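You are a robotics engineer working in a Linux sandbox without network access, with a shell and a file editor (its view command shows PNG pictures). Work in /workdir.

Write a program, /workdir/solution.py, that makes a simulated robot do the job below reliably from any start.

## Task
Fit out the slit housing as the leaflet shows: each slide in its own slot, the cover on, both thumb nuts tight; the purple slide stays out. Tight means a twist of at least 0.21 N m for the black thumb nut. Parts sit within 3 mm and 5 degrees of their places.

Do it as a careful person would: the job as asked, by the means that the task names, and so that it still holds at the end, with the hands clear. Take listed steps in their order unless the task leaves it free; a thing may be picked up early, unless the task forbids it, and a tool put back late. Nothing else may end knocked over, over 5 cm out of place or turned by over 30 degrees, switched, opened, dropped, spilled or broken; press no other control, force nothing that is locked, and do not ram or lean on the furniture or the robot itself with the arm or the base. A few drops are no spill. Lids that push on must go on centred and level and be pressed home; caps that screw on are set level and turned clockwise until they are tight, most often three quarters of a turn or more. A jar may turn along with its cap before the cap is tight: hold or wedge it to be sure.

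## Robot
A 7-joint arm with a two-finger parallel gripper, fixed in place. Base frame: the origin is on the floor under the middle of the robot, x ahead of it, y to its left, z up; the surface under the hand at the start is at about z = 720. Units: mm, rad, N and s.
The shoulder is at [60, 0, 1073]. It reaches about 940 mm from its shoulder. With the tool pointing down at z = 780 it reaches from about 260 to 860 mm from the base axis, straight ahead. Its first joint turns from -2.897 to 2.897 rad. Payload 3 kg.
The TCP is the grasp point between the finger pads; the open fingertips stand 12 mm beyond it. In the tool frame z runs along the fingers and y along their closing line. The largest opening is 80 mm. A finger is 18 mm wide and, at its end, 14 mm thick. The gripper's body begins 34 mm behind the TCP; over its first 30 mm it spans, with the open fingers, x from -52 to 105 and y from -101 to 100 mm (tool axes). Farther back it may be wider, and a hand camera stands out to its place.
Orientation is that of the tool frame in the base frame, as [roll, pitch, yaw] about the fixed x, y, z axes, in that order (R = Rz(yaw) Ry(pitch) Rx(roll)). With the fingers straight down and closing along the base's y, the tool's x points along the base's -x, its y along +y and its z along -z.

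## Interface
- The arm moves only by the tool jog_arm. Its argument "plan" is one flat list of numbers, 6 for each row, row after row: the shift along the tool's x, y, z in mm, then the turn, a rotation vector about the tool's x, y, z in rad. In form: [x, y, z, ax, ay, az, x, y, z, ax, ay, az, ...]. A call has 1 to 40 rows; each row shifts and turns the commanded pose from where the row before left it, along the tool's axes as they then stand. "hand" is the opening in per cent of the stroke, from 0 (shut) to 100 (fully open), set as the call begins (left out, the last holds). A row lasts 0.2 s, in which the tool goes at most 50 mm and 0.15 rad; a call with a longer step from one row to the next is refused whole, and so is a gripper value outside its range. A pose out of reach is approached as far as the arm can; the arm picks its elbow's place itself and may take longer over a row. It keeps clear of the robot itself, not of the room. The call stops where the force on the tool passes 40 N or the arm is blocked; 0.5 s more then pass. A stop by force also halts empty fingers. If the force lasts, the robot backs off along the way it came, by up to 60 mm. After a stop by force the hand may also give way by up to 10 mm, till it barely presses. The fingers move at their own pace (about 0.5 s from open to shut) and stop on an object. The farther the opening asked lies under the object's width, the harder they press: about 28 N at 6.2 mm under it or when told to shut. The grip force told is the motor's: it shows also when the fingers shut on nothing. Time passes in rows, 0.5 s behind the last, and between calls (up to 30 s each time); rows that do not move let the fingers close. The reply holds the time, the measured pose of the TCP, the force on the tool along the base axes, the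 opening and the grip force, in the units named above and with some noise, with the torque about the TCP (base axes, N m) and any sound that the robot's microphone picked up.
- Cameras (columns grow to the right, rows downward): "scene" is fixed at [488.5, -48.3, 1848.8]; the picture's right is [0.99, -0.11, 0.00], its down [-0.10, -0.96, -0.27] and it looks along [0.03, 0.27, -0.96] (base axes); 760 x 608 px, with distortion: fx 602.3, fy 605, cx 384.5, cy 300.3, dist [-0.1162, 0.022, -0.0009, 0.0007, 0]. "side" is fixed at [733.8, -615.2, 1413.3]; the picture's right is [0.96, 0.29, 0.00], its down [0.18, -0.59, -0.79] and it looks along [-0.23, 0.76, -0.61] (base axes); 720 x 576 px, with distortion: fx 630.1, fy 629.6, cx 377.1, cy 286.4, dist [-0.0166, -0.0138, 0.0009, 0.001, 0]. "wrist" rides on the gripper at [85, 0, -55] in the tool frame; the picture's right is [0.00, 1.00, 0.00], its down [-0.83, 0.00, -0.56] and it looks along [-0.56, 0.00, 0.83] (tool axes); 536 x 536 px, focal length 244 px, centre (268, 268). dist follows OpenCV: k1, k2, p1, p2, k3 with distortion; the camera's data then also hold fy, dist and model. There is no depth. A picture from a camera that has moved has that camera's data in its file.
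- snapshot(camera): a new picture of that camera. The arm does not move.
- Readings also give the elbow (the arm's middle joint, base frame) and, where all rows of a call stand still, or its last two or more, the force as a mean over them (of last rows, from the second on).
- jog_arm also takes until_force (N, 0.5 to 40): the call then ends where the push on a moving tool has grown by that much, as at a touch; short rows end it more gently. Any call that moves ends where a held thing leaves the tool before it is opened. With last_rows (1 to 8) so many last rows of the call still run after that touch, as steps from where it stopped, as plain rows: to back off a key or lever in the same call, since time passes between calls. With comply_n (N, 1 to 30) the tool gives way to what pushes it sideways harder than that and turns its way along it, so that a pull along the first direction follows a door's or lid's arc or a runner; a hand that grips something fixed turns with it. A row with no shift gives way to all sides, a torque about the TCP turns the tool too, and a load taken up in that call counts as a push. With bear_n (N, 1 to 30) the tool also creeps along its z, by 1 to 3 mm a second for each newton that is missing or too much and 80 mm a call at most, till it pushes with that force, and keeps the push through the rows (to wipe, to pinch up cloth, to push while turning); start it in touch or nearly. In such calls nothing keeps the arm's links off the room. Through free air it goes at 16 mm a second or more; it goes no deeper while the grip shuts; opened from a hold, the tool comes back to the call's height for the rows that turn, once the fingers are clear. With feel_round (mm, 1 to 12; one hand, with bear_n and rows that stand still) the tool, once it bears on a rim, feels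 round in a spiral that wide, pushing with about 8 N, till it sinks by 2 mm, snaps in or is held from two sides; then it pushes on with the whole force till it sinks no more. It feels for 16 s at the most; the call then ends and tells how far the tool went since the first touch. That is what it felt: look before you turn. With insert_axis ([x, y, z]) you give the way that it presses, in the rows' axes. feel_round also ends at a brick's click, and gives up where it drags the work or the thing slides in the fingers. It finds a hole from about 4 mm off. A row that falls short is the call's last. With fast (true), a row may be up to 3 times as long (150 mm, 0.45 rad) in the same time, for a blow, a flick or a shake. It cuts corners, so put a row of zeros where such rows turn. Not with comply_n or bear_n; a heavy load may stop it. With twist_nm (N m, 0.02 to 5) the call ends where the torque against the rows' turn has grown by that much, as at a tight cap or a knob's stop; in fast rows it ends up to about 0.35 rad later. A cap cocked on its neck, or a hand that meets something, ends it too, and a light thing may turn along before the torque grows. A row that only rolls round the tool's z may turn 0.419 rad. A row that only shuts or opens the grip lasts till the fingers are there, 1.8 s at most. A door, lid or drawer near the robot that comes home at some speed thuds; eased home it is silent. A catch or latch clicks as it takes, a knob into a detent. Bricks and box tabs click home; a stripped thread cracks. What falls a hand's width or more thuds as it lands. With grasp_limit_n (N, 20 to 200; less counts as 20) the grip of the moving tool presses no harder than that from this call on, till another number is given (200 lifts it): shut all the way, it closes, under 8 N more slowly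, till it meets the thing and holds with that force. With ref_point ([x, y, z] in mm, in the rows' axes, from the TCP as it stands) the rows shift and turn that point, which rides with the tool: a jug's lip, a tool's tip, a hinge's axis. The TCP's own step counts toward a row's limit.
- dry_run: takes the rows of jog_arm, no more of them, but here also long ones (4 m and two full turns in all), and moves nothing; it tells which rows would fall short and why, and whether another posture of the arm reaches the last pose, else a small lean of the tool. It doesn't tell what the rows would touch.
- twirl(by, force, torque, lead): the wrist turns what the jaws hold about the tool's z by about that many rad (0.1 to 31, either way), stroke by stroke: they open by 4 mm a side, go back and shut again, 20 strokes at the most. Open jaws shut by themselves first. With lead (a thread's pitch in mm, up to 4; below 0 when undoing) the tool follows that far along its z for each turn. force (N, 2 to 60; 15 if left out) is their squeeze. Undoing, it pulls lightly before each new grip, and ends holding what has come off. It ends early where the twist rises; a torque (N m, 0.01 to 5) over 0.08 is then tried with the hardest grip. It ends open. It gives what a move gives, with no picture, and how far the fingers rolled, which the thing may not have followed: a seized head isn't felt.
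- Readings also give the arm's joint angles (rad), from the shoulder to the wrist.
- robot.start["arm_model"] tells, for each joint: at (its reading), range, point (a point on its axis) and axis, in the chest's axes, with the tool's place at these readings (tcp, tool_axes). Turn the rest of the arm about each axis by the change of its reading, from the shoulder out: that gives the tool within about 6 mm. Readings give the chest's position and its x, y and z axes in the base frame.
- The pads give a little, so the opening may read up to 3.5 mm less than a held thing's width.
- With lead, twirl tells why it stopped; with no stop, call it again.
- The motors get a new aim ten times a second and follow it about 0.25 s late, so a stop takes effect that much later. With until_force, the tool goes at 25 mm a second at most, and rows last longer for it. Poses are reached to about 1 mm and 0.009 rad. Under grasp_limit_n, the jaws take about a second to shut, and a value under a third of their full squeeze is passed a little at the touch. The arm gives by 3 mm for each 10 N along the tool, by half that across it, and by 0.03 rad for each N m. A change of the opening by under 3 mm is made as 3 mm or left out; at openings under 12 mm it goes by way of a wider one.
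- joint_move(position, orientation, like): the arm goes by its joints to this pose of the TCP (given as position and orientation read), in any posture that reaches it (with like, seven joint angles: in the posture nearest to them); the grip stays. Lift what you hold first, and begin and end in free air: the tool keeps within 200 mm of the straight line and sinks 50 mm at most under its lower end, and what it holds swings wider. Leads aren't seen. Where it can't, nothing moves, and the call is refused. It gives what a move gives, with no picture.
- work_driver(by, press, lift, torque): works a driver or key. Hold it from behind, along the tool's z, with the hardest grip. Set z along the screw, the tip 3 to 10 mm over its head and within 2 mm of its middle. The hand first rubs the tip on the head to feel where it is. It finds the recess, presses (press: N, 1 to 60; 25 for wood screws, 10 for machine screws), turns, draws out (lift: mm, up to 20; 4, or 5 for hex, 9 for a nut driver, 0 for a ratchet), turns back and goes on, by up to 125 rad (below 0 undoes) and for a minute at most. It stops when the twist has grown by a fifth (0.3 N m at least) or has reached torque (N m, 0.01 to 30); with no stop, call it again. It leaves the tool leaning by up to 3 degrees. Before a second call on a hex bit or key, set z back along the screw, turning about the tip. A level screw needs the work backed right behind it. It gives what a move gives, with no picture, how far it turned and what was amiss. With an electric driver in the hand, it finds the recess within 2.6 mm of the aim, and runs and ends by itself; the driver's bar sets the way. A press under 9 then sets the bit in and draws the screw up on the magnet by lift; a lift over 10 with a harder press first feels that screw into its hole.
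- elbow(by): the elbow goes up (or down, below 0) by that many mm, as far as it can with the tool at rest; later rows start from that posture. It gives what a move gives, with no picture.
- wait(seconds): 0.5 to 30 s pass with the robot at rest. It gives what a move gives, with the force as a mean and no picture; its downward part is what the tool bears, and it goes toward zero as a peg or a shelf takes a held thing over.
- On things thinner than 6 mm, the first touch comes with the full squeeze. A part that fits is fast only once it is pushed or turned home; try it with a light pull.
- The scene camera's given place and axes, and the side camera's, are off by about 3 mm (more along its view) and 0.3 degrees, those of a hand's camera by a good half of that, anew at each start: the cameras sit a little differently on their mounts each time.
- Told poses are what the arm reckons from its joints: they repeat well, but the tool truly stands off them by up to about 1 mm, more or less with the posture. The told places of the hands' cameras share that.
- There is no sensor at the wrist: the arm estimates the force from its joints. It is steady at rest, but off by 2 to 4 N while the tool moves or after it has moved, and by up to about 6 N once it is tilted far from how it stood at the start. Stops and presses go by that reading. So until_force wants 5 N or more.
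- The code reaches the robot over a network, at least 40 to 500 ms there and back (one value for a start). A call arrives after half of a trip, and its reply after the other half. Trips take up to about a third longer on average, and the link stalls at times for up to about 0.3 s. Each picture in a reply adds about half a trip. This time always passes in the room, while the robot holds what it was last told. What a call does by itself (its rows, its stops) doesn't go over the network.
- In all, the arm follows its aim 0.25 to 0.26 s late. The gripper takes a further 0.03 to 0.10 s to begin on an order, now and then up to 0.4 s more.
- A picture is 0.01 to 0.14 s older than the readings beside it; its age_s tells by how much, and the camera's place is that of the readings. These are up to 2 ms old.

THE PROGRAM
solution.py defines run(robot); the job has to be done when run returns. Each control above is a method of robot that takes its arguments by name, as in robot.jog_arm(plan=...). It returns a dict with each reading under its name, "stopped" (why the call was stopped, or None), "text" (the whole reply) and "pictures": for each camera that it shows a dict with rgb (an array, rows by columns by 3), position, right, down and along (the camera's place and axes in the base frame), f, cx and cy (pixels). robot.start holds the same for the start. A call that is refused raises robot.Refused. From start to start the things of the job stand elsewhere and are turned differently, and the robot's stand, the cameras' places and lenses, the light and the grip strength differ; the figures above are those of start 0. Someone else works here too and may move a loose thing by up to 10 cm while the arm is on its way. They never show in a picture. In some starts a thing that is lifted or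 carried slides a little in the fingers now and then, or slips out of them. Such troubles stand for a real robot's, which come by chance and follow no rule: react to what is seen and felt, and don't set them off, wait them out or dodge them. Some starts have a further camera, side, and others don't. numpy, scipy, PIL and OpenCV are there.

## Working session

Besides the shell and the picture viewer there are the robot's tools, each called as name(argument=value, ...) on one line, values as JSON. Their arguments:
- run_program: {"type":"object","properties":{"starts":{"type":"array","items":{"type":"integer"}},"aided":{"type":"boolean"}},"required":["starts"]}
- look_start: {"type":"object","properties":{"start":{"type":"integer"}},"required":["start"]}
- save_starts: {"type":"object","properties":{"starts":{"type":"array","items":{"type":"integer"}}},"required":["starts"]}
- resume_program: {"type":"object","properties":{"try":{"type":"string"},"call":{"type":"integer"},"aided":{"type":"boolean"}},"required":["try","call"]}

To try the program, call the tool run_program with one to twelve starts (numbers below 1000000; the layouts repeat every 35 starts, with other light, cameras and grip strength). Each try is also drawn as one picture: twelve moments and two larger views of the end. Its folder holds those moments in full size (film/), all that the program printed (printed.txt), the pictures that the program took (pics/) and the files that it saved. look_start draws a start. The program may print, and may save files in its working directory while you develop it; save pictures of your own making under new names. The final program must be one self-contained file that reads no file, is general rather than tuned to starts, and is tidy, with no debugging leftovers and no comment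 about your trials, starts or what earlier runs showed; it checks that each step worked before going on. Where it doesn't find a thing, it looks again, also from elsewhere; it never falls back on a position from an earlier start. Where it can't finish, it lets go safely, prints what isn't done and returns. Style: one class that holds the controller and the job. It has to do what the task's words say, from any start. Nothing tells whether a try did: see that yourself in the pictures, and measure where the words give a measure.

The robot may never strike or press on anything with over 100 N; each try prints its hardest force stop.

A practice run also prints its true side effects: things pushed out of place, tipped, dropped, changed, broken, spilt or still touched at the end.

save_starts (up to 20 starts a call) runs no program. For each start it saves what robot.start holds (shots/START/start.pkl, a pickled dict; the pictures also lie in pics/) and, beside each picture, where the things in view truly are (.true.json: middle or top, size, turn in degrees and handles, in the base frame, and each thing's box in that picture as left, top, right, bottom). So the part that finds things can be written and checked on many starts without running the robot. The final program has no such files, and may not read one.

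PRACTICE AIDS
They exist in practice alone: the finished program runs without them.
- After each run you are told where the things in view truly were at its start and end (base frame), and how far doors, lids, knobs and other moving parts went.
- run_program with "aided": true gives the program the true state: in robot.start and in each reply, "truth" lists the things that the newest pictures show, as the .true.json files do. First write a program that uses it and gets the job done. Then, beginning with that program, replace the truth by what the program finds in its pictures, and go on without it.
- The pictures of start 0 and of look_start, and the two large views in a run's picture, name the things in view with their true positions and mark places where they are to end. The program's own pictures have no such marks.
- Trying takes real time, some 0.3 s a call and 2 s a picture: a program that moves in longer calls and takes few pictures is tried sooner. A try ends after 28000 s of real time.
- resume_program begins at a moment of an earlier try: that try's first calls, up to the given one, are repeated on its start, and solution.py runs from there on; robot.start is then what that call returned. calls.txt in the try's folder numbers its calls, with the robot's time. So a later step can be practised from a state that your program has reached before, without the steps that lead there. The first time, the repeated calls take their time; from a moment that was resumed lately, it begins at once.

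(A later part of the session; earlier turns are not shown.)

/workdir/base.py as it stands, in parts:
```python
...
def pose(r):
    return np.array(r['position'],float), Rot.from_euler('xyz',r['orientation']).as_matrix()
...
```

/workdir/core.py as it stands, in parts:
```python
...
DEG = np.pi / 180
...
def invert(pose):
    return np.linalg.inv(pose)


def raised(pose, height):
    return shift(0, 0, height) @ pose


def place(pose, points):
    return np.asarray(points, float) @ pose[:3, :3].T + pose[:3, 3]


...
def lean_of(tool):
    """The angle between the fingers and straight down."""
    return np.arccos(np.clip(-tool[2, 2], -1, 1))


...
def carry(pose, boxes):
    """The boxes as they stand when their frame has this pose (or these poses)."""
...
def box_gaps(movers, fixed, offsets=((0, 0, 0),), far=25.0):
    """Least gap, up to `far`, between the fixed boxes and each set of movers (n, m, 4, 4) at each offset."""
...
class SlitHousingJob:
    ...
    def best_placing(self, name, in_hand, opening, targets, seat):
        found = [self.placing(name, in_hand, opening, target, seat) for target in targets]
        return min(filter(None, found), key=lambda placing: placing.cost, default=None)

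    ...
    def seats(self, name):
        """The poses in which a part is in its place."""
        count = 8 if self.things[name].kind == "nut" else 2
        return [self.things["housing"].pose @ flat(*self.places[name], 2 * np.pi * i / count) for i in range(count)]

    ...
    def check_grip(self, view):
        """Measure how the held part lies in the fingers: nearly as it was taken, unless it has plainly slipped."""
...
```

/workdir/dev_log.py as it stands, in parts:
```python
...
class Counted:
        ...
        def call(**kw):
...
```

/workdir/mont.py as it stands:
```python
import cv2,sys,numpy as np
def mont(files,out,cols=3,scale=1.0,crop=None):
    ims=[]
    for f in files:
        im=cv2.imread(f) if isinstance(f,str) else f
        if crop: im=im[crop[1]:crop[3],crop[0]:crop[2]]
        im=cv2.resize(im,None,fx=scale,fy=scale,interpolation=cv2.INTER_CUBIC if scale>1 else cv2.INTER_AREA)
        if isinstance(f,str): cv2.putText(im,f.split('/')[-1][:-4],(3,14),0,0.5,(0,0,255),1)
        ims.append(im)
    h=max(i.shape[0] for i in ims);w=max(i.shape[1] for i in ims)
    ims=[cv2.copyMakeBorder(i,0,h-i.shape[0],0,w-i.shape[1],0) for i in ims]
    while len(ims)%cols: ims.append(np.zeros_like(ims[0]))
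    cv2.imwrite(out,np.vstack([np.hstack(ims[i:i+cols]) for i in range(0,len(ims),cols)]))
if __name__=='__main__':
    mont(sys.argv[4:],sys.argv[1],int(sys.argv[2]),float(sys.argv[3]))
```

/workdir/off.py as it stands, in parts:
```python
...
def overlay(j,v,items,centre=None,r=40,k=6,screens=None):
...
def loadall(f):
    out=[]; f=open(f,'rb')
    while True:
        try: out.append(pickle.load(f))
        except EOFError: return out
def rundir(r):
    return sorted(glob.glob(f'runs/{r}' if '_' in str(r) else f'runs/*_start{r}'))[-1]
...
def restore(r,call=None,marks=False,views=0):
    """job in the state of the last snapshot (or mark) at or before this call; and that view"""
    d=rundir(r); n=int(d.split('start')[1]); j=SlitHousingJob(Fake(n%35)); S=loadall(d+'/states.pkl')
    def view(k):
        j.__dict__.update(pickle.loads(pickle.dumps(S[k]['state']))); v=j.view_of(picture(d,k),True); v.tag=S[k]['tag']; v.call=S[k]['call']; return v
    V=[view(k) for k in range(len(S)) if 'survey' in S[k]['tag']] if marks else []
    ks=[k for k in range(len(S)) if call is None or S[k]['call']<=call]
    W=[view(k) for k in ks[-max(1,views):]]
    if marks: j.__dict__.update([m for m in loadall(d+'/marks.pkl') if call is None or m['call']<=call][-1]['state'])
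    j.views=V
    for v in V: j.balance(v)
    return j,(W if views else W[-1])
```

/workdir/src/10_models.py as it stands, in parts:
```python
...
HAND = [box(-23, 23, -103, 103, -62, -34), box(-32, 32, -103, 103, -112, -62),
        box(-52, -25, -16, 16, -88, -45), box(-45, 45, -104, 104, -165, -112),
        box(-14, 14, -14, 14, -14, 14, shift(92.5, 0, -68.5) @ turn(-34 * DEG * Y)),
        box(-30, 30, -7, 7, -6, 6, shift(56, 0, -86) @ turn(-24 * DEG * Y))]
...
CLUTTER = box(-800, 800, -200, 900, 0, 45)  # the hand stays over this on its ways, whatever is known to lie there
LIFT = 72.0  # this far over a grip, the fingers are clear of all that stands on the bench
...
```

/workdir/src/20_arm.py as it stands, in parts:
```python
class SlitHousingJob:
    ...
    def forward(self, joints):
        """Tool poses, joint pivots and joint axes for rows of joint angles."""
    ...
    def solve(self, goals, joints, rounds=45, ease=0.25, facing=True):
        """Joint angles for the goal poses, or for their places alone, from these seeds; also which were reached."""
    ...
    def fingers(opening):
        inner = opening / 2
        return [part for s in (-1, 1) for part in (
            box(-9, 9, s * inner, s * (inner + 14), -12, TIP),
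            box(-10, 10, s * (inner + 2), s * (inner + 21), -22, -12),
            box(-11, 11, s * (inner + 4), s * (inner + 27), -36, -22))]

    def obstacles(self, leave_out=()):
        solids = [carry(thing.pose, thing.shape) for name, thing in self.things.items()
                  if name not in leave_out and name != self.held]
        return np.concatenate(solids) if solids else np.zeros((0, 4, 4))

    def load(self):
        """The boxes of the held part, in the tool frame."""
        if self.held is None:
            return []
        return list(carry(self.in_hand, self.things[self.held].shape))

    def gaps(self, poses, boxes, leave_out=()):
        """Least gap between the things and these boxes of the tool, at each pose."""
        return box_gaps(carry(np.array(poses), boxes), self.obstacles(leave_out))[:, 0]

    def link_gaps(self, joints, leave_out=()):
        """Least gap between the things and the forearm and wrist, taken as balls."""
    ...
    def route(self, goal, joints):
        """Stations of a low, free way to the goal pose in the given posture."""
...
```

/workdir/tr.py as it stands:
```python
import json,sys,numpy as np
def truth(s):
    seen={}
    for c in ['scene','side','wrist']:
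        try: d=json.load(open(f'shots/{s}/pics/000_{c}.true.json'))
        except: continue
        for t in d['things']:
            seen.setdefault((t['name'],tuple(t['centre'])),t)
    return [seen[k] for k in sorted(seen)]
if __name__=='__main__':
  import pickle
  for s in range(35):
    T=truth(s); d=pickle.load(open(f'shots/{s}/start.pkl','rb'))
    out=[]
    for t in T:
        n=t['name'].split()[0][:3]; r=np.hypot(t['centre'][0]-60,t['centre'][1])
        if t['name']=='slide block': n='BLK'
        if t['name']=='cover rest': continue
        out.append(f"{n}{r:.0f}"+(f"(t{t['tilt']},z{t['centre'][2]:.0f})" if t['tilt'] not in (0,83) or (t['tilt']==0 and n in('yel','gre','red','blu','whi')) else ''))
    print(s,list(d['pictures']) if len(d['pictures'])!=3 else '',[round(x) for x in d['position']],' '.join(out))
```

```bash
cd /workdir; grep -v "^\[29\]" runs/016_start0/dev.txt | sed 's/stopped in row/r/; s/the force on the tool changed by as much as was.*\[/F [/' | cut -c1-150 | head -230
```

```text
[30]  housing 0.85 (0.9,-1.9,-1.3|0.1,-0.0,0.0)
[30]  leaflet 0.72 (29.6,96.9,-0.0) -0
[30]  find block 0.79 (-304.9,-0.4,0.0) 0
[30]  find cover 0.90 (354.3,94.6,14.0) 64
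[30]  find red 0.74 (-82.0,-59.5,1.5) t83
[30]  find gree 0.66 (-163.9,-108.0,1.4) t78
[30]  find blue 0.73 (-226.1,-58.0,3.3) t86
[30]  find purp 0.65 (-319.6,-1.0,9.7) t2
[30]  find fnut 0.79 (14.7,-81.7,-0.0) t0
[30]  find snut 0.73 (180.1,-61.0,-0.0) t0
[30]  find yell 0.68 (-434.0,70.8,1.5) t83
[30]  find fcas 0.66 (-220.6,167.2,0.0) t0
[30]  find scas 0.60 (-222.4,80.3,0.0) t0
[30]  find whit 0.65 (-320.1,246.9,1.5) t83
[33]  order ['yellow', 'green', 'red', 'blue', 'white']
[33] shut in [] 1s
[33] PICK fcas (-226.2,165.2,49.8) w16 o30 lean20 cost0.6
[41]  confirm fcas 0.69/0.69 moved 0.6 [ 0.6 -0.  -0. ]
[46]   stop feel pick r 9: the held thing left the tool; the commanded pose is  [-2.0, 1.8, -0.9] 811.4 -0.23
[46] SETBACK the first cassette slipped out of the fingers
[62]  find fcas 0.38 (-227.9,181.2,11.0) t90
[62]  find scas 0.38 (-222.7,80.7,0.0) t0
[62]  looked round (-220.4,167.6,59.0)
[62] PICK fcas (-274.7,153.3,23.3) w16 o30 lean35 cost1.6
[68]  confirm fcas 0.75/0.75 moved 1.8 [ 1.5 -0.4 -0. ]
[74]   grip 0.68/0.78 (0.0,-0.2,-1.0|0.0,0.3,-0.0) foot [-0.4 -0.5  0.5] w 15.7
[74] INSERT fcas lean55 cam+0.8 h1 cost0.3
[80]   grip 0.80/0.81 (-0.1,0.0,-0.1|0.0,-0.0,-0.0) foot [ 0.2  0.  -0. ] w 15.7
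[80]   housing 0.79/0.79 (-0.1,-0.2,-0.2|-0.0,-0.0,-0.0)
[87]   grip 0.70/0.70 (0.0,-0.0,0.0|-0.0,0.0,0.0) foot [-0.1 -0.   0. ] w 15.7
[87]   caught True (0.3,-0.4,-0.2|-0.1,-0.4,0.3) F [-0.3, -1.3, 1.1]
[96]   housing 0.83/0.83 (-0.0,0.7,0.0|-0.0,0.0,-0.0)
[96]  SITS fcas 0.83/0.83 -0.1
[96] PICK scas (-222.7,80.7,49.0) w12 o26 lean0 cost0.1
[100]  confirm scas 0.78/0.78 moved 0.6 [ 0.4 -0.4 -0. ]
[109]   grip 0.78/0.81 (-0.0,-0.0,0.1|-0.0,-0.1,0.0) foot [ 0.1  0.1 -0.1] w 12.0
[109] INSERT scas lean0 cam+0.0 h0 cost0.0
[112]   grip 0.79/0.81 (-0.0,-0.1,-0.1|0.0,0.1,-0.0) foot [ 0.1 -0.   0.1] w 12.0
[112]   housing 0.87/0.87 (-0.6,0.8,0.1|-0.0,-0.0,0.0)
[118]   stop feel insert r 33: F [-0.8, 1.2, 1.9] 784.8 0.1
[119]   grip 0.69/0.73 (0.2,-0.0,0.2|-0.0,-0.0,-0.0) foot [-0.  -0.2 -0.2] w 12.0
[119]   caught True (0.3,0.4,0.1|-0.2,-0.4,-0.2) F [-0.8, 1.2, 1.9]
[128]   housing 0.86/0.86 (-0.5,0.5,-0.0|-0.0,-0.0,0.1)
[128]  SITS scas 0.86/0.86 -0.8
[128] PICK yell (-402.7,104.7,17.5) w16 o30 lean28 cost0.6
[134]  confirm yell 0.66/0.71 moved 2.0 [-1.8  0.2  0. ]
[143]   grip 0.66/0.71 (-0.1,-0.0,-0.2|-0.0,0.0,-0.0) foot [-0.  -0.   0.2] w 15.3
[143] INSERT yell lean55 cam+0.8 h9 cost0.4
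[149]   grip 0.53/0.74 (-0.2,-0.3,-0.4|0.0,0.1,-0.0) foot [ 0.4 -0.2  0.1] w 15.3
[149]   housing 0.61/0.61 (-0.3,-0.2,-0.3|0.0,-0.0,0.0)
[156]   grip 0.64/0.74 (0.6,-0.4,-0.5|0.0,0.4,-0.1) foot [-0.2 -0.4  0.9] w 15.3
[156]   caught True (1.0,0.3,10.0|-0.0,-0.4,-0.2) F [1.9, -1.6, -0.2]
[165]   housing 0.83/0.83 (-0.2,0.5,-0.0|-0.0,0.0,0.0)
[165]  SITS yell 0.83/0.83 -0.4
[165]  layover gree (-315.0,95.2,1.5) 3s
[165] PICK gree (-165.7,-66.6,23.0) w16 o30 lean3 cost0.9
[169]  confirm gree 0.66/0.66 moved 0.9 [ 0.6  0.3 -0. ]
[175]   grip 0.64/0.75 (-1.2,-0.1,0.7|0.0,1.0,0.0) foot [ 0.   0.8 -0. ] w 15.2
[178]   grip 0.74/0.74 (0.2,0.0,0.1|-0.0,0.0,0.0) foot [-0.  -0.2 -0. ] w 15.2
[182]  laid down {'gree': ('(-315.0,95.2,1.5)', np.True_)}
[182] PICK gree (-315.0,141.3,18.2) w16 o30 lean28 cost0.6
[188]  confirm gree 0.51/0.69 moved 3.6 [-2.6 -2.2 -0. ]
[188] PICK gree (-315.0,137.9,18.2) w16 o30 lean28 cost0.6
[191]  confirm gree 0.66/0.66 moved 0.2 [ 0.2  0.1 -0. ]
[200]   grip 0.54/0.71 (-1.0,-0.0,-0.2|0.0,-0.5,-0.0) foot [-0.  -1.   1.1] w 15.2
[200] INSERT gree lean55 cam+0.8 h18 cost0.5
[208]   grip 0.70/0.72 (0.1,-0.1,0.1|0.0,-0.0,-0.0) foot [-0.1 -0.1 -0. ] w 15.1
[208]   housing 0.61/0.61 (-0.2,-0.3,-0.3|0.0,-0.0,0.0)
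[211]   stop feel insert r 7: F [-2.0, -2.6, 2.3] 817.3 -0.29
[212]   grip 0.72/0.72 (-0.0,0.0,-0.1|-0.0,0.0,0.0) foot [0.1 0.  0. ] w 15.1
[212]   caught False (-0.2,-0.3,33.2|-0.1,0.1,0.1) F [-2.0, -2.6, 2.3]
[214]   grip 0.71/0.72 (-0.1,-0.0,-0.1|-0.0,0.0,-0.0) foot [ 0.1 -0.  -0. ] w 15.1
[220]   stop feel insert r 7: F [0.1, -1.5, 1.8] 817.4 -0.05
[221]   grip 0.71/0.72 (0.1,0.1,0.2|-0.0,-0.0,0.0) foot [-0.2  0.1  0. ] w 15.1
[221]   caught False (0.0,-0.3,33.2|-0.2,0.3,-0.2) F [0.1, -1.5, 1.8]
[223]   grip 0.64/0.72 (-0.0,-0.2,-0.0|0.0,0.0,-0.0) foot [ 0.  -0.2 -0. ] w 15.1
[229]   stop feel insert r 7: F [0.3, -2.2, 2.0] 817.4 0.05
[230]   grip 0.68/0.72 (-0.0,-0.0,-0.0|0.0,0.0,-0.0) foot [ 0. -0.  0.] w 15.1
[230]   caught False (-1.8,-0.1,33.2|-0.2,0.3,0.4) F [0.3, -2.2, 2.0]
[232]   grip 0.70/0.72 (-0.1,0.0,-0.1|-0.0,0.0,0.0) foot [ 0.1  0.  -0. ] w 15.1
[238]   stop feel insert r 7: F [-0.2, -2.0, 2.3] 817.4 -0.05
[239]   grip 0.72/0.72 (0.1,0.0,0.2|-0.0,-0.0,0.0) foot [-0.2  0.   0. ] w 15.1
[239]   caught False (2.0,-0.0,33.2|-0.2,0.3,0.4) F [-0.2, -2.0, 2.3]
[241]   grip 0.67/0.72 (0.0,-0.0,0.0|0.0,-0.0,-0.0) foot [-0. -0. -0.] w 15.1
[247]   stop feel insert r 7: F [0.6, -0.6, 2.8] 817.4 0.02
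[248]   grip 0.72/0.72 (-0.1,0.1,-0.2|-0.0,0.0,0.0) foot [ 0.2  0.1 -0. ] w 15.1
[248]   caught False (1.0,-1.6,33.3|0.2,-0.2,0.1) F [0.6, -0.6, 2.8]
[250]   grip 0.70/0.70 (0.0,0.1,0.0|-0.0,-0.0,0.0) foot [-0.   0.1 -0. ] w 15.1
[256]   stop feel insert r 7: F [0.2, -2.0, 1.8] 817.2 -0.15
[257]   grip 0.68/0.72 (0.1,-0.2,0.1|0.0,-0.0,-0.0) foot [-0.1 -0.2  0. ] w 15.1
[257]   caught False (0.6,2.2,33.1|0.2,-0.2,0.2) F [0.2, -2.0, 1.8]
[259]   grip 0.71/0.72 (-0.0,0.0,-0.0|-0.0,0.0,0.0) foot [ 0.1  0.  -0. ] w 15.1
[265]   stop feel insert r 8: F [-0.1, -1.4, 1.6] 816.2 -0.17
[266]   grip 0.71/0.72 (0.0,0.0,0.0|-0.0,-0.0,0.0) foot [-0.  0.  0.] w 15.1
[266]   caught False (-3.2,-0.7,32.1|-0.1,0.2,0.1) F [-0.1, -1.4, 1.6]
[268]   grip 0.63/0.69 (0.0,0.0,0.0|-0.0,-0.0,0.0) foot [-0.  0. -0.] w 15.1
[274]   stop feel insert r 7: F [-1.1, -1.4, 1.6] 817.4 -0.34
[275]   grip 0.68/0.72 (0.0,-0.0,0.0|0.0,-0.0,-0.0) foot [-0.1 -0.   0. ] w 15.1
[275]   caught False (2.6,0.3,33.2|-0.1,0.3,-0.3) F [-1.1, -1.4, 1.6]
[277]   grip 0.60/0.71 (0.3,-0.3,-0.1|0.0,0.1,-0.0) foot [-0.2 -0.3  0.3] w 15.1
[278] SETBACK the green does not go in
[278] INSERT gree lean55 cam+0.8 h18 cost0.5
[281]   grip 0.72/0.72 (-0.1,0.0,-0.1|-0.0,0.0,0.0) foot [ 0.1  0.  -0. ] w 15.1
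[281]   housing 0.62/0.62 (-0.1,-0.3,-0.3|-0.0,-0.0,0.0)
[284]   stop feel insert r 7: F [0.1, -2.7, 2.0] 817.4 -0.2
[285]   grip 0.67/0.72 (0.1,0.1,0.1|-0.0,-0.0,0.0) foot [-0.1  0.1  0. ] w 15.1
[285]   caught False (0.0,0.2,33.6|0.1,0.0,-0.1) F [0.1, -2.7, 2.0]
[287]   grip 0.67/0.70 (0.0,-0.0,0.0|0.0,-0.0,-0.0) foot [-0. -0. -0.] w 15.1
[293]   stop feel insert r 6: F [0.7, -1.4, 1.3] 817.5 -0.11
[294]   grip 0.68/0.72 (0.0,0.0,-0.0|-0.0,0.0,0.0) foot [0. 0. 0.] w 15.1
[294]   caught False (-0.3,-0.2,33.6|0.2,0.1,0.2) F [0.7, -1.4, 1.3]
[296]   grip 0.67/0.69 (0.0,-0.1,0.0|0.0,-0.0,-0.0) foot [-0. -0. -0.] w 15.1
[302]   stop feel insert r 7: F [0.1, -1.6, 2.2] 817.3 -0.16
[303]   grip 0.71/0.72 (-0.1,0.0,-0.1|0.0,0.0,0.0) foot [ 0.1  0.  -0. ] w 15.1
[303]   caught False (-1.7,-0.6,33.4|-0.1,0.1,-0.2) F [0.1, -1.6, 2.2]
[305]   grip 0.65/0.67 (0.1,0.0,0.2|-0.0,-0.0,0.0) foot [-0.2  0.   0. ] w 15.1
[311]   stop feel insert r 7: F [-0.6, -1.8, 0.7] 817.2 -0.06
[312]   grip 0.69/0.69 (-0.1,-0.0,-0.1|0.0,0.0,-0.0) foot [ 0.1 -0.  -0. ] w 15.1
[312]   caught False (1.8,-0.1,33.4|0.0,-0.4,-0.3) F [-0.6, -1.8, 0.7]
[314]   grip 0.67/0.70 (-0.0,0.0,-0.0|-0.0,-0.0,0.0) foot [ 0.  0. -0.] w 15.1
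[320]   stop feel insert r 8: F [0.2, -1.7, 1.3] 817.2 -0.01
[321]   grip 0.67/0.70 (0.0,0.0,-0.0|-0.0,0.0,0.0) foot [0. 0. 0.] w 15.1
[321]   caught False (-0.2,-1.6,33.4|0.0,-0.4,-0.3) F [0.2, -1.7, 1.3]
[323]   grip 0.58/0.69 (-0.3,0.2,0.9|-0.0,-0.9,0.0) foot [ 0.2  0.2 -0.9] w 15.1
[323] SETBACK the green has shifted too far in the fingers
[324]  layover gree (-315.0,95.2,1.5) 1s
[332]   grip 0.62/0.71 (-0.1,-0.0,-0.1|0.0,0.0,-0.0) foot [-0.  -0.   0.1] w 15.1
[334]   stop feel lay_down r 12: F [-1.7, 0.4, 2.3] 739.5 0.21
[336]  laid down {'gree': ('(-315.0,95.2,1.5)', np.True_)}
[336] PICK gree (-315.0,141.3,18.2) w16 o30 lean28 cost0.6
[339]  confirm gree 0.70/0.70 moved 0.5 [-0.4 -0.1 -0. ]
[348]   grip 0.59/0.68 (-0.3,-0.1,-0.5|-0.0,-0.0,-0.0) foot [-0.1 -0.1  0.6] w 15.3
[348] INSERT gree lean55 cam+0.8 h18 cost0.5
[356]   grip 0.71/0.72 (0.0,-0.1,0.0|0.0,-0.0,-0.0) foot [-0.  -0.1 -0. ] w 15.3
[356]   housing 0.61/0.61 (-0.1,-0.3,-0.3|0.0,-0.0,0.0)
[363]   grip 0.70/0.72 (-0.1,-0.0,-0.1|0.0,0.0,-0.0) foot [ 0.1 -0.   0. ] w 15.3
[363]   caught True (-0.3,0.3,16.4|0.2,0.2,0.0) F [-0.3, -1.9, 0.7]
[374]   housing 0.80/0.80 (-0.3,0.9,-0.2|-0.0,0.0,0.0)
[374]  SITS gree 0.80/0.80 -1.0
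[374] PICK red (-58.2,-105.9,18.2) w16 o30 lean48 cost1.6
[379]  confirm red 0.75/0.75 moved 0.4 [-0.2  0.2  0. ]
[388]   grip 0.66/0.70 (-0.0,-0.1,0.1|0.0,-0.0,-0.0) foot [-0.1 -0.  -0.1] w 15.3
[388] INSERT red lean35 cam-0.6 h18 cost0.4
[394]   grip 0.77/0.78 (-0.0,0.1,-0.1|-0.0,0.0,0.0) foot [ 0.1 -0.1  0.1] w 15.3
[394]   housing 0.57/0.57 (-0.6,0.0,0.9|-0.0,-0.0,0.1)
[401]   grip 0.54/0.66 (-6.7,-0.1,3.1|0.0,11.9,0.0) foot [4.1 0.1 0.3] w 15.3
[401]   caught True (-4.1,-0.4,19.3|0.1,11.6,0.1) F [-1.2, 1.3, 2.2]
[412]   housing 0.78/0.78 (-0.3,0.7,-0.1|-0.0,0.0,0.1)
[412]  SITS red 0.78/0.78 -0.1
[412] PICK blue (-199.5,-96.1,18.2) w16 o30 lean31 cost1.5
[418]  confirm blue 0.61/0.61 moved 0.5 [-0.4 -0.  -0. ]
[427]   grip 0.21/0.56 (-2.5,-0.2,-4.5|0.0,-23.8,-0.0) foot [-1.5  1.2 25.1] w 15.3
[427]  layover blue (-315.0,95.2,1.5) 3s
[432]   grip 0.46/0.73 (-2.9,-0.0,6.8|-0.0,31.0,0.0) foot [  0.1  10.  -29.3] w 15.3
[434]   stop feel lay_down r 12: F [-0.9, 0.3, 0.8] 735.6 0.0
[436]  laid down {'blue': ('(-315.0,106.0,-25.6)', np.False_)}
[447]  find blue 0.65 (-314.5,99.5,1.5) t83
[447]  looked round (-315.0,142.4,3.4)
[447] PICK blue (-314.2,145.6,18.2) w16 o30 lean28 cost0.6
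[455]  confirm blue 0.69/0.69 moved 1.3 [-0.8 -0.7 -0. ]
[464]   grip 0.55/0.73 (-4.7,0.0,4.6|-0.0,7.0,0.0) foot [ 0.  -4.  -7.4] w 15.3
[464] INSERT blue lean48 cam+0.7 h4 cost0.3
[472]   grip 0.60/0.60 (-0.0,0.0,-0.0|-0.0,0.0,0.0) foot [0. 0. 0.] w 15.3
[472]   housing 0.54/0.54 (-0.3,-0.3,-0.2|0.0,0.0,0.0)
[478]   stop feel insert r 12: F [0.2, -1.4, 1.4] 817.3 -0.21
[479]   grip 0.49/0.75 (7.1,-0.1,-6.9|-0.0,-19.4,-0.0) foot [19.  -0.2  9.6] w 15.3
[479]   caught False (-19.7,-0.0,37.3|-0.3,19.5,-0.2) F [0.2, -1.4, 1.4]
[481]   grip 0.58/0.63 (0.0,0.1,0.0|-0.0,-0.1,0.0) foot [0.  0.1 0. ] w 15.3
[481] SETBACK the blue has shifted too far in the fingers
[481]  layover blue (-315.0,95.2,1.5) 2s
[489]   grip 0.51/0.77 (-4.5,-0.0,9.5|0.0,19.8,0.0) foot [ -0.1   0.1 -22.1] w 15.3
[491]   stop feel lay_down r 11: F [0.7, 0.3, 1.1] 738.0 -0.11
[493]  laid down {'blue': ('(-315.2,97.4,-16.0)', np.False_)}
[504]  find blue 0.64 (-314.6,96.8,1.5) t83
[504]  looked round (-315.3,138.7,5.2)
[504] PICK blue (-314.9,142.9,17.5) w16 o30 lean28 cost0.6
[512]  confirm blue 0.72/0.72 moved 1.7 [-1.5 -0.8 -0. ]
[521]   grip 0.55/0.76 (-0.3,-0.1,0.0|-0.0,6.6,-0.0) foot [-0.1  1.8 -5.1] w 15.3
[521] INSERT blue lean48 cam+0.7 h12 cost0.4
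[524]   stop travel insert the held thing left the tool; the commanded pose is now the measured o [0.1, -0.9, 0.6] 984.8 0.0
[524]   SOUND ['heard: thud']
[524] SETBACK the blue slipped out of the fingers
[538]  find blue 0.71 (-196.8,42.2,4.3) t86
[538]  looked round (-196.5,94.1,257.1)
[538]  layover blue (-315.0,95.2,1.5) 3s
[538] PICK blue (-195.1,80.5,21.6) w16 o30 lean6 cost1.2
[542]  confirm blue 0.70/0.70 moved 0.9 [ 0.4  0.7 -0. ]
[551]   grip 0.42/0.81 (-0.8,-0.5,-0.4|0.1,-0.1,-0.1) foot [0.6 0.7 0.4] w 15.0
[554]   grip 0.69/0.81 (0.2,0.6,0.0|-0.1,0.5,0.1) foot [-0.7 -0.4  0.3] w 15.0
[558]  laid down {'blue': ('(-315.0,95.2,1.5)', np.True_)}
[558] PICK blue (-315.0,141.3,18.2) w16 o30 lean28 cost0.6
[564]  confirm blue 0.71/0.71 moved 2.4 [ 0.5 -2.2 -0. ]
[573]   grip 0.66/0.69 (-0.1,-0.0,-0.1|-0.0,0.0,-0.0) foot [-0.  -0.   0.1] w 15.3
[573] INSERT blue lean55 cam+0.8 h17 cost0.5
[581]   grip 0.64/0.70 (0.1,0.0,0.1|0.0,-0.0,0.0) foot [-0.1  0.  -0. ] w 15.3
[581]   housing 0.53/0.53 (-0.4,-0.2,-0.5|-0.0,0.0,-0.0)
[588]   grip 0.60/0.73 (-0.2,0.0,-0.7|-0.0,0.3,0.0) foot [0.5 0.  0.3] w 15.3
[588]   caught True (-0.5,-0.2,15.9|-0.1,-0.2,0.1) F [0.2, -1.9, 0.8]
[599]   housing 0.76/0.76 (-0.4,0.5,-0.1|-0.0,0.0,0.0)
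[599]  SITS blue 0.76/0.76 -0.9
[599]  layover whit (-315.0,125.2,1.5) 3s
[599] PICK whit (-284.1,218.0,16.0) w16 o30 lean2 cost0.3
[606]  confirm whit 0.65/0.65 moved 0.8 [ 0.1  0.8 -0. ]
[612]   grip 0.39/0.52 (-0.9,-0.3,0.1|0.0,0.5,-0.0) foot [-0.5  0.7 -0.5] w 15.2
[617]   grip 0.58/0.58 (-0.0,0.0,-0.1|-0.0,-0.1,0.0) foot [ 0.  -0.1  0.1] w 15.2
[619]   stop feel lay_down r 12: F [-1.1, 0.2, 0.7] 735.6 0.17
[621]  laid down {'whit': ('(-315.0,125.2,1.5)', np.True_)}
[621] PICK whit (-315.0,171.3,17.5) w16 o30 lean38 cost0.7
[627]  confirm whit 0.70/0.70 moved 2.3 [ 2.1  0.9 -0. ]
[636]   grip 0.41/0.74 (1.5,-0.5,0.6|0.1,-3.6,-0.1) foot [ 0.7 -0.5 -2.4] w 15.3
[636] INSERT whit lean41 cam-0.7 h14 cost0.4
[643]   grip 0.77/0.80 (0.0,0.1,0.0|-0.0,0.0,0.0) foot [-0.  -0.1 -0. ] w 15.3
[643]   housing 0.56/0.56 (-0.7,0.0,0.4|-0.0,-0.0,0.1)
[649]   stop feel insert r 7: F [-1.2, -1.2, 1.0] 818.5 -0.18
[650]   grip 0.70/0.79 (-0.1,0.0,-0.1|-0.0,-0.0,0.0) foot [-0.  -0.   0.1] w 15.3
[650]   caught False (0.3,-0.4,33.9|-0.1,0.0,-0.1) F [-1.2, -1.2, 1.0]
[652]   grip 0.75/0.79 (-0.0,-0.0,-0.0|0.0,-0.0,-0.0) foot [-0.  0.  0.] w 15.3
[658]   stop feel insert r 7: F [-1.1, -1.9, 1.0] 818.5 -0.13
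[659]   grip 0.66/0.79 (-0.9,0.4,0.3|-0.1,2.2,0.1) foot [ 1.  -0.5  0.1] w 15.3
[659]   caught False (-0.9,0.7,34.0|0.0,2.3,-0.0) F [-1.1, -1.9, 1.0]
[661]   grip 0.73/0.78 (0.1,-0.2,0.1|0.1,0.0,-0.0) foot [-0.   0.2 -0.1] w 15.3
[667]   stop feel insert r 7: F [-0.5, -0.9, 2.0] 818.2 -0.14
[668]   grip 0.76/0.78 (-0.1,0.1,-0.1|-0.0,-0.0,0.0) foot [ 0.  -0.1  0.1] w 15.3
[668]   caught False (-1.9,-0.2,34.0|0.0,0.3,0.5) F [-0.5, -0.9, 2.0]
[670]   grip 0.76/0.77 (-0.0,0.0,-0.1|-0.0,0.0,0.0) foot [ 0.  -0.   0.1] w 15.3
[677]   grip 0.44/0.53 (2.1,-0.2,-0.1|0.1,-3.8,-0.0) foot [-1.6  0.3 -0.6] w 15.3
[677]   caught True (3.4,-0.3,17.2|-0.5,-3.8,-0.1) F [0.1, -2.0, 0.5]
[688]   housing 0.74/0.74 (-0.3,0.6,-0.2|-0.0,0.0,-0.0)
[688]  SITS whit 0.74/0.78 -0.3
[688] PICK cove (354.3,94.6,25.5) w54 o68 lean0 cost0.4
```

```bash
cd /workdir && export OMP_NUM_THREADS=1 OPENBLAS_NUM_THREADS=1; cat > g.py <<'E'
# g.py run call... : held part at these snapshots, with the model as fitted afterwards (left) 
from off import *
import sys
r=sys.argv[1]; d=rundir(r); S=loadall(d+'/states.pkl'); M=loadall(d+'/marks.pkl'); ims=[]
for c in map(int,sys.argv[2:]):
    j,v=restore(r,c)
    if j.held:
        j.check_grip(v); im=overlay(j,v,[(j.things[j.held].kind,v.tool@j.in_hand)],place(v.tool,[0,0,5]),95,2)
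    else: im=cv2.resize(np.clip(v.image,0,255).astype(np.uint8)[...,::-1],(380,380),interpolation=cv2.INTER_AREA)
    cv2.putText(im,str(v.call),(3,14),0,.5,(0,255,255)); ims.append(im)
mont(ims,'v/a.png',4 if len(ims)>3 else len(ims))
E
python3 g.py 016_start0 200 208 212 348 401 427 432 464 479 489 636 650
```

```text
(no output)
```

View /workdir/v/a.png

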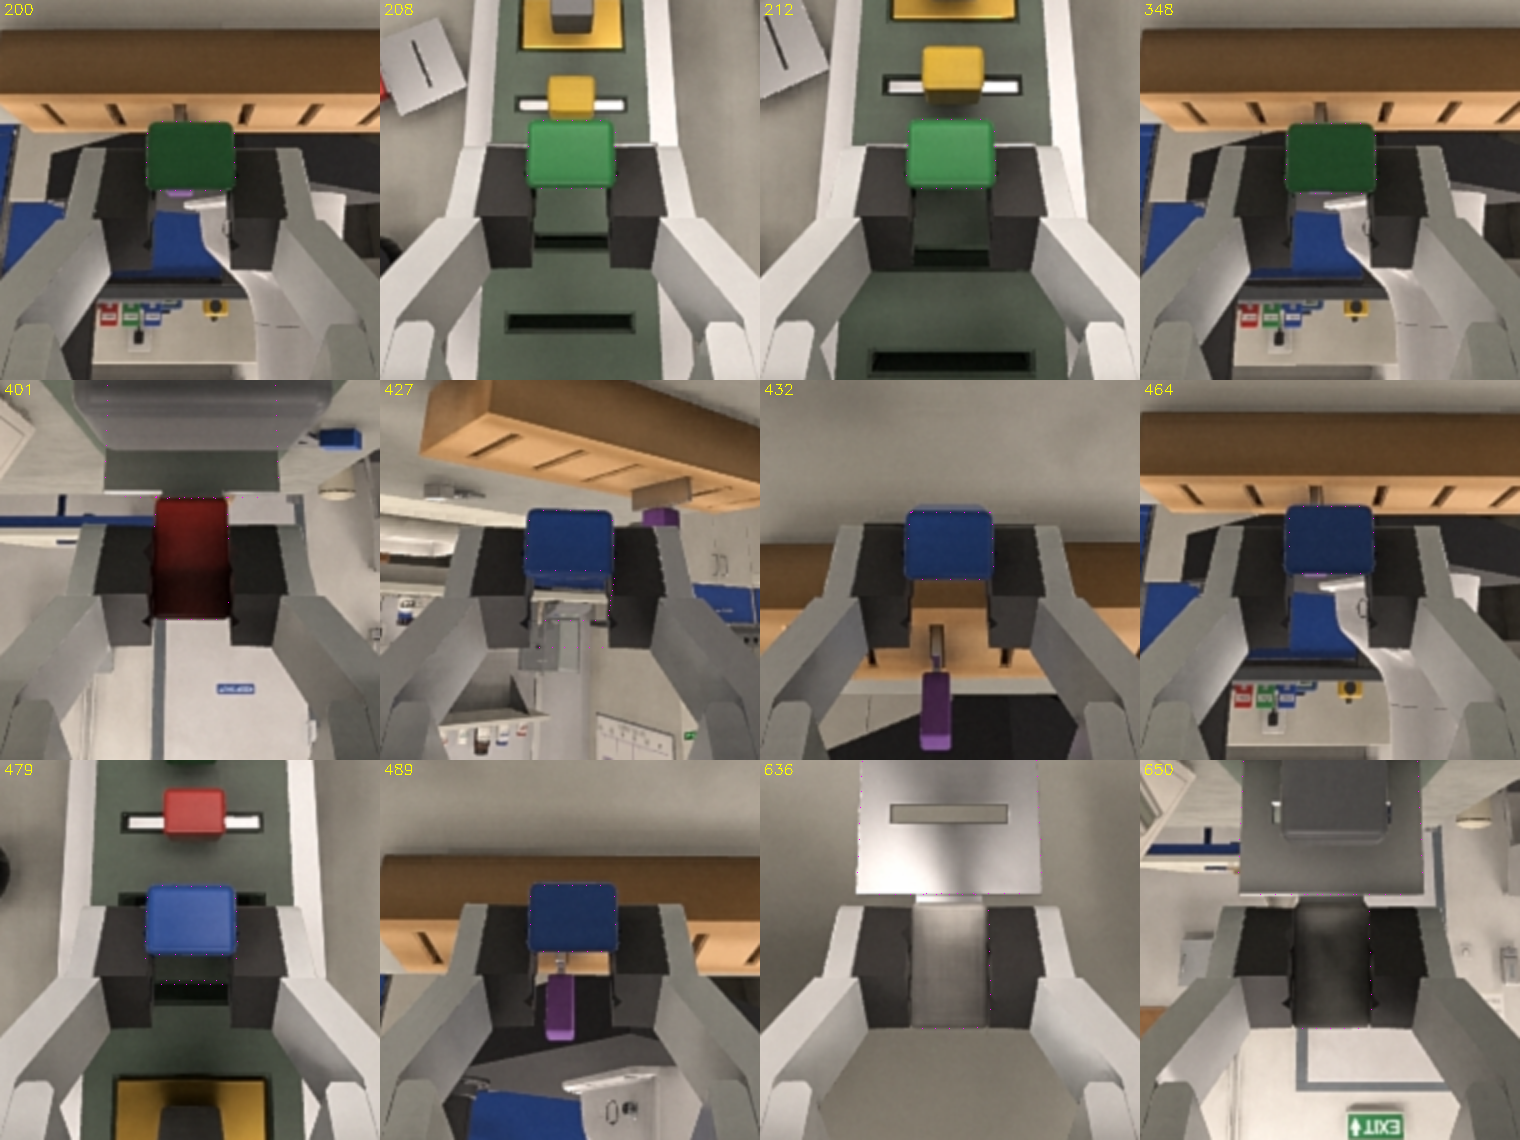

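```bash
cd /workdir && export OMP_NUM_THREADS=1 OPENBLAS_NUM_THREADS=1; python3 -c "
from tr import truth
print([t for t in truth(0) if 'green' in t['name']])
print([t for t in truth(7) if t['tilt'] not in (0,83)])"; grep -v "^\[30\]" runs/016_start0/dev.txt | sed 's/stopped in row/r/; s/the force on the tool changed by as much as was.*\[/F [/' | cut -c1-150 | tail -n +217 | head -70; grep -v "^\[29\]" runs/016_start9/dev.txt | grep -v "grip\|housing" | cut -c1-150 | sed -n 12,22p
```

```text
[{'name': 'green nickel filter slide', 'centre': [340.0, 248.0, 728.0], 'size': [12.0, 40.0, 59.0], 'yaw': 48.0, 'tilt': 77, 'foot_top_z': [716.0, 740.0], 'box': [276, 302, 305, 336]}]
[{'name': 'blue beam mask slide', 'centre': [442.0, 497.0, 749.0], 'size': [12.0, 40.0, 59.0], 'yaw': 54.0, 'tilt': 12, 'foot_top_z': [719.0, 779.0], 'box': [458, 295, 469, 316]}]
[692]  confirm cove 0.84/0.84 moved 0.5 [ 0.3 -0.1  0. ]
[701]   grip 0.49/0.54 (-0.0,-0.2,0.0|0.1,-0.0,-0.0) foot [ 0.2 -0.1 -0. ] w 53.7
[701] INSERT cove lean0 cam-0.0 h0 cost0.0
[707]   grip 0.60/0.64 (0.0,0.1,0.0|-0.0,-0.0,0.0) foot [ 0.  -0.1 -0. ] w 53.7
[707]   housing 0.70/0.70 (-0.7,0.0,0.0|-0.0,-0.0,0.1)
[713]   stop feel insert r 26: F [-0.1, -0.4, 0.1] 782.1 0.06
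[714]   grip 0.79/0.80 (-0.0,0.0,-0.0|0.0,0.1,0.0) foot [-0. -0.  0.] w 53.7
[714]   caught True (0.2,0.3,1.6|0.1,0.4,0.2) F [-0.1, -0.4, 0.1]
[724]   housing 0.77/0.77 (0.0,0.4,0.1|-0.0,0.0,-0.0)
[724]  SITS cove 0.77/0.77 0.4
[724] PICK fnut (14.7,-81.7,25.2) w27 o41 lean0 cost0.3
[728]  confirm fnut 0.70/0.70 moved 0.3 [ 0.2  0.3 -0. ]
[737]   grip 0.53/0.58 (-0.1,-0.1,-0.2|0.0,-0.0,-0.0) foot [0.1 0.1 0.2] w 27.0
[737] INSERT fnut lean0 cam+0.0 h0 cost0.0
[740]   grip 0.62/0.64 (0.2,0.1,0.2|-0.0,0.0,0.0) foot [ 0.1 -0.2 -0.2] w 27.0
[740]   housing 0.52/0.52 (-0.0,0.3,0.0|-0.0,-0.0,0.0)
[746]   stop feel insert r 11: F [0.8, 0.4, 1.4] 808.3 -0.05
[747]   grip 0.55/0.61 (-0.1,-0.1,-0.1|0.0,-0.0,-0.0) foot [-0.   0.2  0.1] w 26.7
[747]   caught True (0.2,1.2,7.9|0.4,-0.1,0.1) F [0.8, 0.4, 1.4]
[748]   twirl 31.0 19.199 7 804.5 41.9 None
[749]   twirl 27.0 15.708 6 801.7 41.9 None
[750]   twirl 12.9 3.805 4 800.5 41.7 the twist at the wrist rose to the torque asked for
[754]   resists False
[755]   twirl 6.3 6.283 4 801.1 42.2 None
[756]   twirl 9.9 9.879 5 803.4 42.4 None
[757]   twirl 21.4 17.279 7 804.4 43.2 None
[758]   twirl 26.5 15.708 6 804.4 42.1 None
[758] SETBACK the first nut does not come tight
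[772]  find fnut 0.65 (-127.7,-0.5,56.1) t2
[772]  looked round (-128.4,-0.4,78.9)
[778]   housing 0.77/0.77 (0.3,0.5,0.2|-0.0,-0.0,0.1)
[778]  SITS fnut 0.77/0.77 -0.3
[778] PICK snut (180.1,-63.0,23.7) w27 o41 lean0 cost0.3
[782]  confirm snut 0.72/0.72 moved 0.4 [-0.1  0.3 -0. ]
[791]   grip 0.55/0.59 (-0.0,0.0,-0.1|-0.0,-0.0,-0.0) foot [-0.   0.   0.1] w 26.7
[791] INSERT snut lean0 cam+0.0 h0 cost0.0
[794]   grip 0.54/0.60 (-0.0,-0.1,-0.0|0.0,-0.0,0.0) foot [-0.   0.1  0. ] w 26.7
[794]   housing 0.79/0.79 (-1.1,0.1,-0.2|0.0,-0.0,0.0)
[800]   stop feel insert r 9: F [-0.9, -0.2, 0.8] 807.4 0.18
[801]   grip 0.45/0.56 (-0.1,-0.1,-0.6|0.0,5.8,-0.0) foot [2.4 0.1 0.5] w 26.7
[801]   caught True (-1.8,0.3,8.4|0.2,6.1,-0.1) F [-0.9, -0.2, 0.8]
[802]   twirl 31.0 20.246 7 802.9 41.9 None
[803]   twirl 24.9 15.708 6 801.1 41.9 None
[804]   twirl 15.9 15.027 7 799.6 41.7 the twist at the wrist rose to the torque asked for
[809]   resists True
[818]   housing 0.48/0.48 (0.1,0.8,0.2|-0.0,0.0,-0.0)
[818]  SITS snut 0.48/0.69 -0.4
[821] END 10 cpu 88s clock 1670s
[100]  SITS scas 0.73/0.73 0.1
[100] PICK yell (37.0,-143.4,19.2) w16 o30 lean29 cost2.2
[106]  confirm yell 0.46/0.53 moved 0.8 [-0.6 -0.2 -0. ]
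[115] INSERT yell lean53 cam+0.8 h5 cost0.3
[115] SETBACK there is no free way for the arm
[115] INSERT yell lean53 cam+0.8 h5 cost0.3
[115] SETBACK there is no free way for the arm
[115] INSERT yell lean53 cam+0.8 h5 cost0.3
[115] SETBACK there is no free way for the arm
[115] INSERT yell lean53 cam+0.8 h5 cost0.3
[115] SETBACK there is no free way for the arm
```

```bash
cd /workdir && export OMP_NUM_THREADS=1 OPENBLAS_NUM_THREADS=1; cat > t7.py <<'E'
from off import *
j,v=restore('016_start9',115,True)
p=j.best_placing('yellow',j.in_hand,j.release,j.seats('yellow'),True)
goal=raised(p.target@invert(j.in_hand),LIFT); print(j.joints,p.joints,j.width)
print(j.route(goal,p.joints) is None, j.gaps([j.pose,goal],HAND+j.fingers(16)+j.load()), j.link_gaps(np.array([j.joints,p.joints])))
for s in np.linspace(0,1,9):
    q=j.joints+s*(p.joints-j.joints); P=j.forward(q[None])[0][0]; print(place(invert(j.bench),P[:3,3]),round(lean_of(P)/DEG))
E
python3 t7.py
```

```text
[ 2.18  0.77 -1.17  2.81  2.43  0.36 -1.36] [ 0.43  0.36 -0.04  2.28  0.93  1.19  0.49] 15.1
True [25. 25.] [100. 100.]
[  37.01 -144.61   92.19] 29
[  18.84 -131.05   52.32] 20
[  -6.78 -116.08   22.12] 15
[-35.11 -97.29   6.62] 19
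[-59.97 -74.32   8.  ] 29
[-75.4  -49.22  25.46] 38
[-77.23 -25.77  55.78] 46
[-63.78  -8.21  94.39] 51
[-35.64  -0.04 136.65] 53
```

```bash
cd /workdir && export OMP_NUM_THREADS=1 OPENBLAS_NUM_THREADS=1; cat >> t7.py <<'E'
joints=p.joints; solids=HAND+j.fingers(j.width)+j.load(); fixed=np.concatenate([j.obstacles(),carry(j.bench,[CLUTTER])])
for up in (30,100,240):
  for steep in (0,1):
    shares=np.linspace(0,1,4); shares=shares if steep else shares[1:-1]
    seeds=j.joints+shares[:,None]*(joints-j.joints); poses=j.forward(seeds)[0]
    poses[:,:3,3]=j.pose[:3,3]+shares[:,None]*(goal-j.pose)[:3,3]+up*Z
    st=np.vstack([j.joints,j.solve(poses,seeds,6,facing=False)[0],joints])
    fine=np.vstack([np.linspace(a,b,14) for a,b in zip(st,st[1:])])
    print(up,steep,abs(np.diff(st,axis=0)).max().round(2),box_gaps(carry(j.forward(fine)[0],solids),fixed)[:,0][::3].round(),j.link_gaps(fine).min().round())
E
python3 t7.py | tail -6
```

```text
30 0 0.87 [25.  9.  3. 11. 25. 25. 25. 25. 25. 25. 25. 25. 25. 25.] 100.0
30 1 0.83 [25. 25. 25. 25. 25. 25. 20.  9. 16. 25. 25. 25. 25. 25. 25. 25. 25. 25. 25. 25. 25. 25. 25. 25.] 100.0
100 0 1.38 [25.  3.  5. 25. 25. 25. 25. 25. 25. 25. 25. 25. 25. 25.] 100.0
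100 1 1.29 [25. 25. 25. 25. 25. 25. 25.  7. 25. 25. 25. 25. 25. 25. 25. 25. 25. 25. 25. 25. 25. 25. 25. 25.] 100.0
240 0 1.81 [25. -6. 21. 25. 25. 25. 25. 25. 25. 25. 25. 25. 25. 25.] 100.0
240 1 1.98 [25. 25. 25. 25. 25. 25. 25.  7. 25. 25. 25. 25. 25. 25. 25. 25. 25. 25. 25. 25. 25. 25. 25. 25.] 100.0
```

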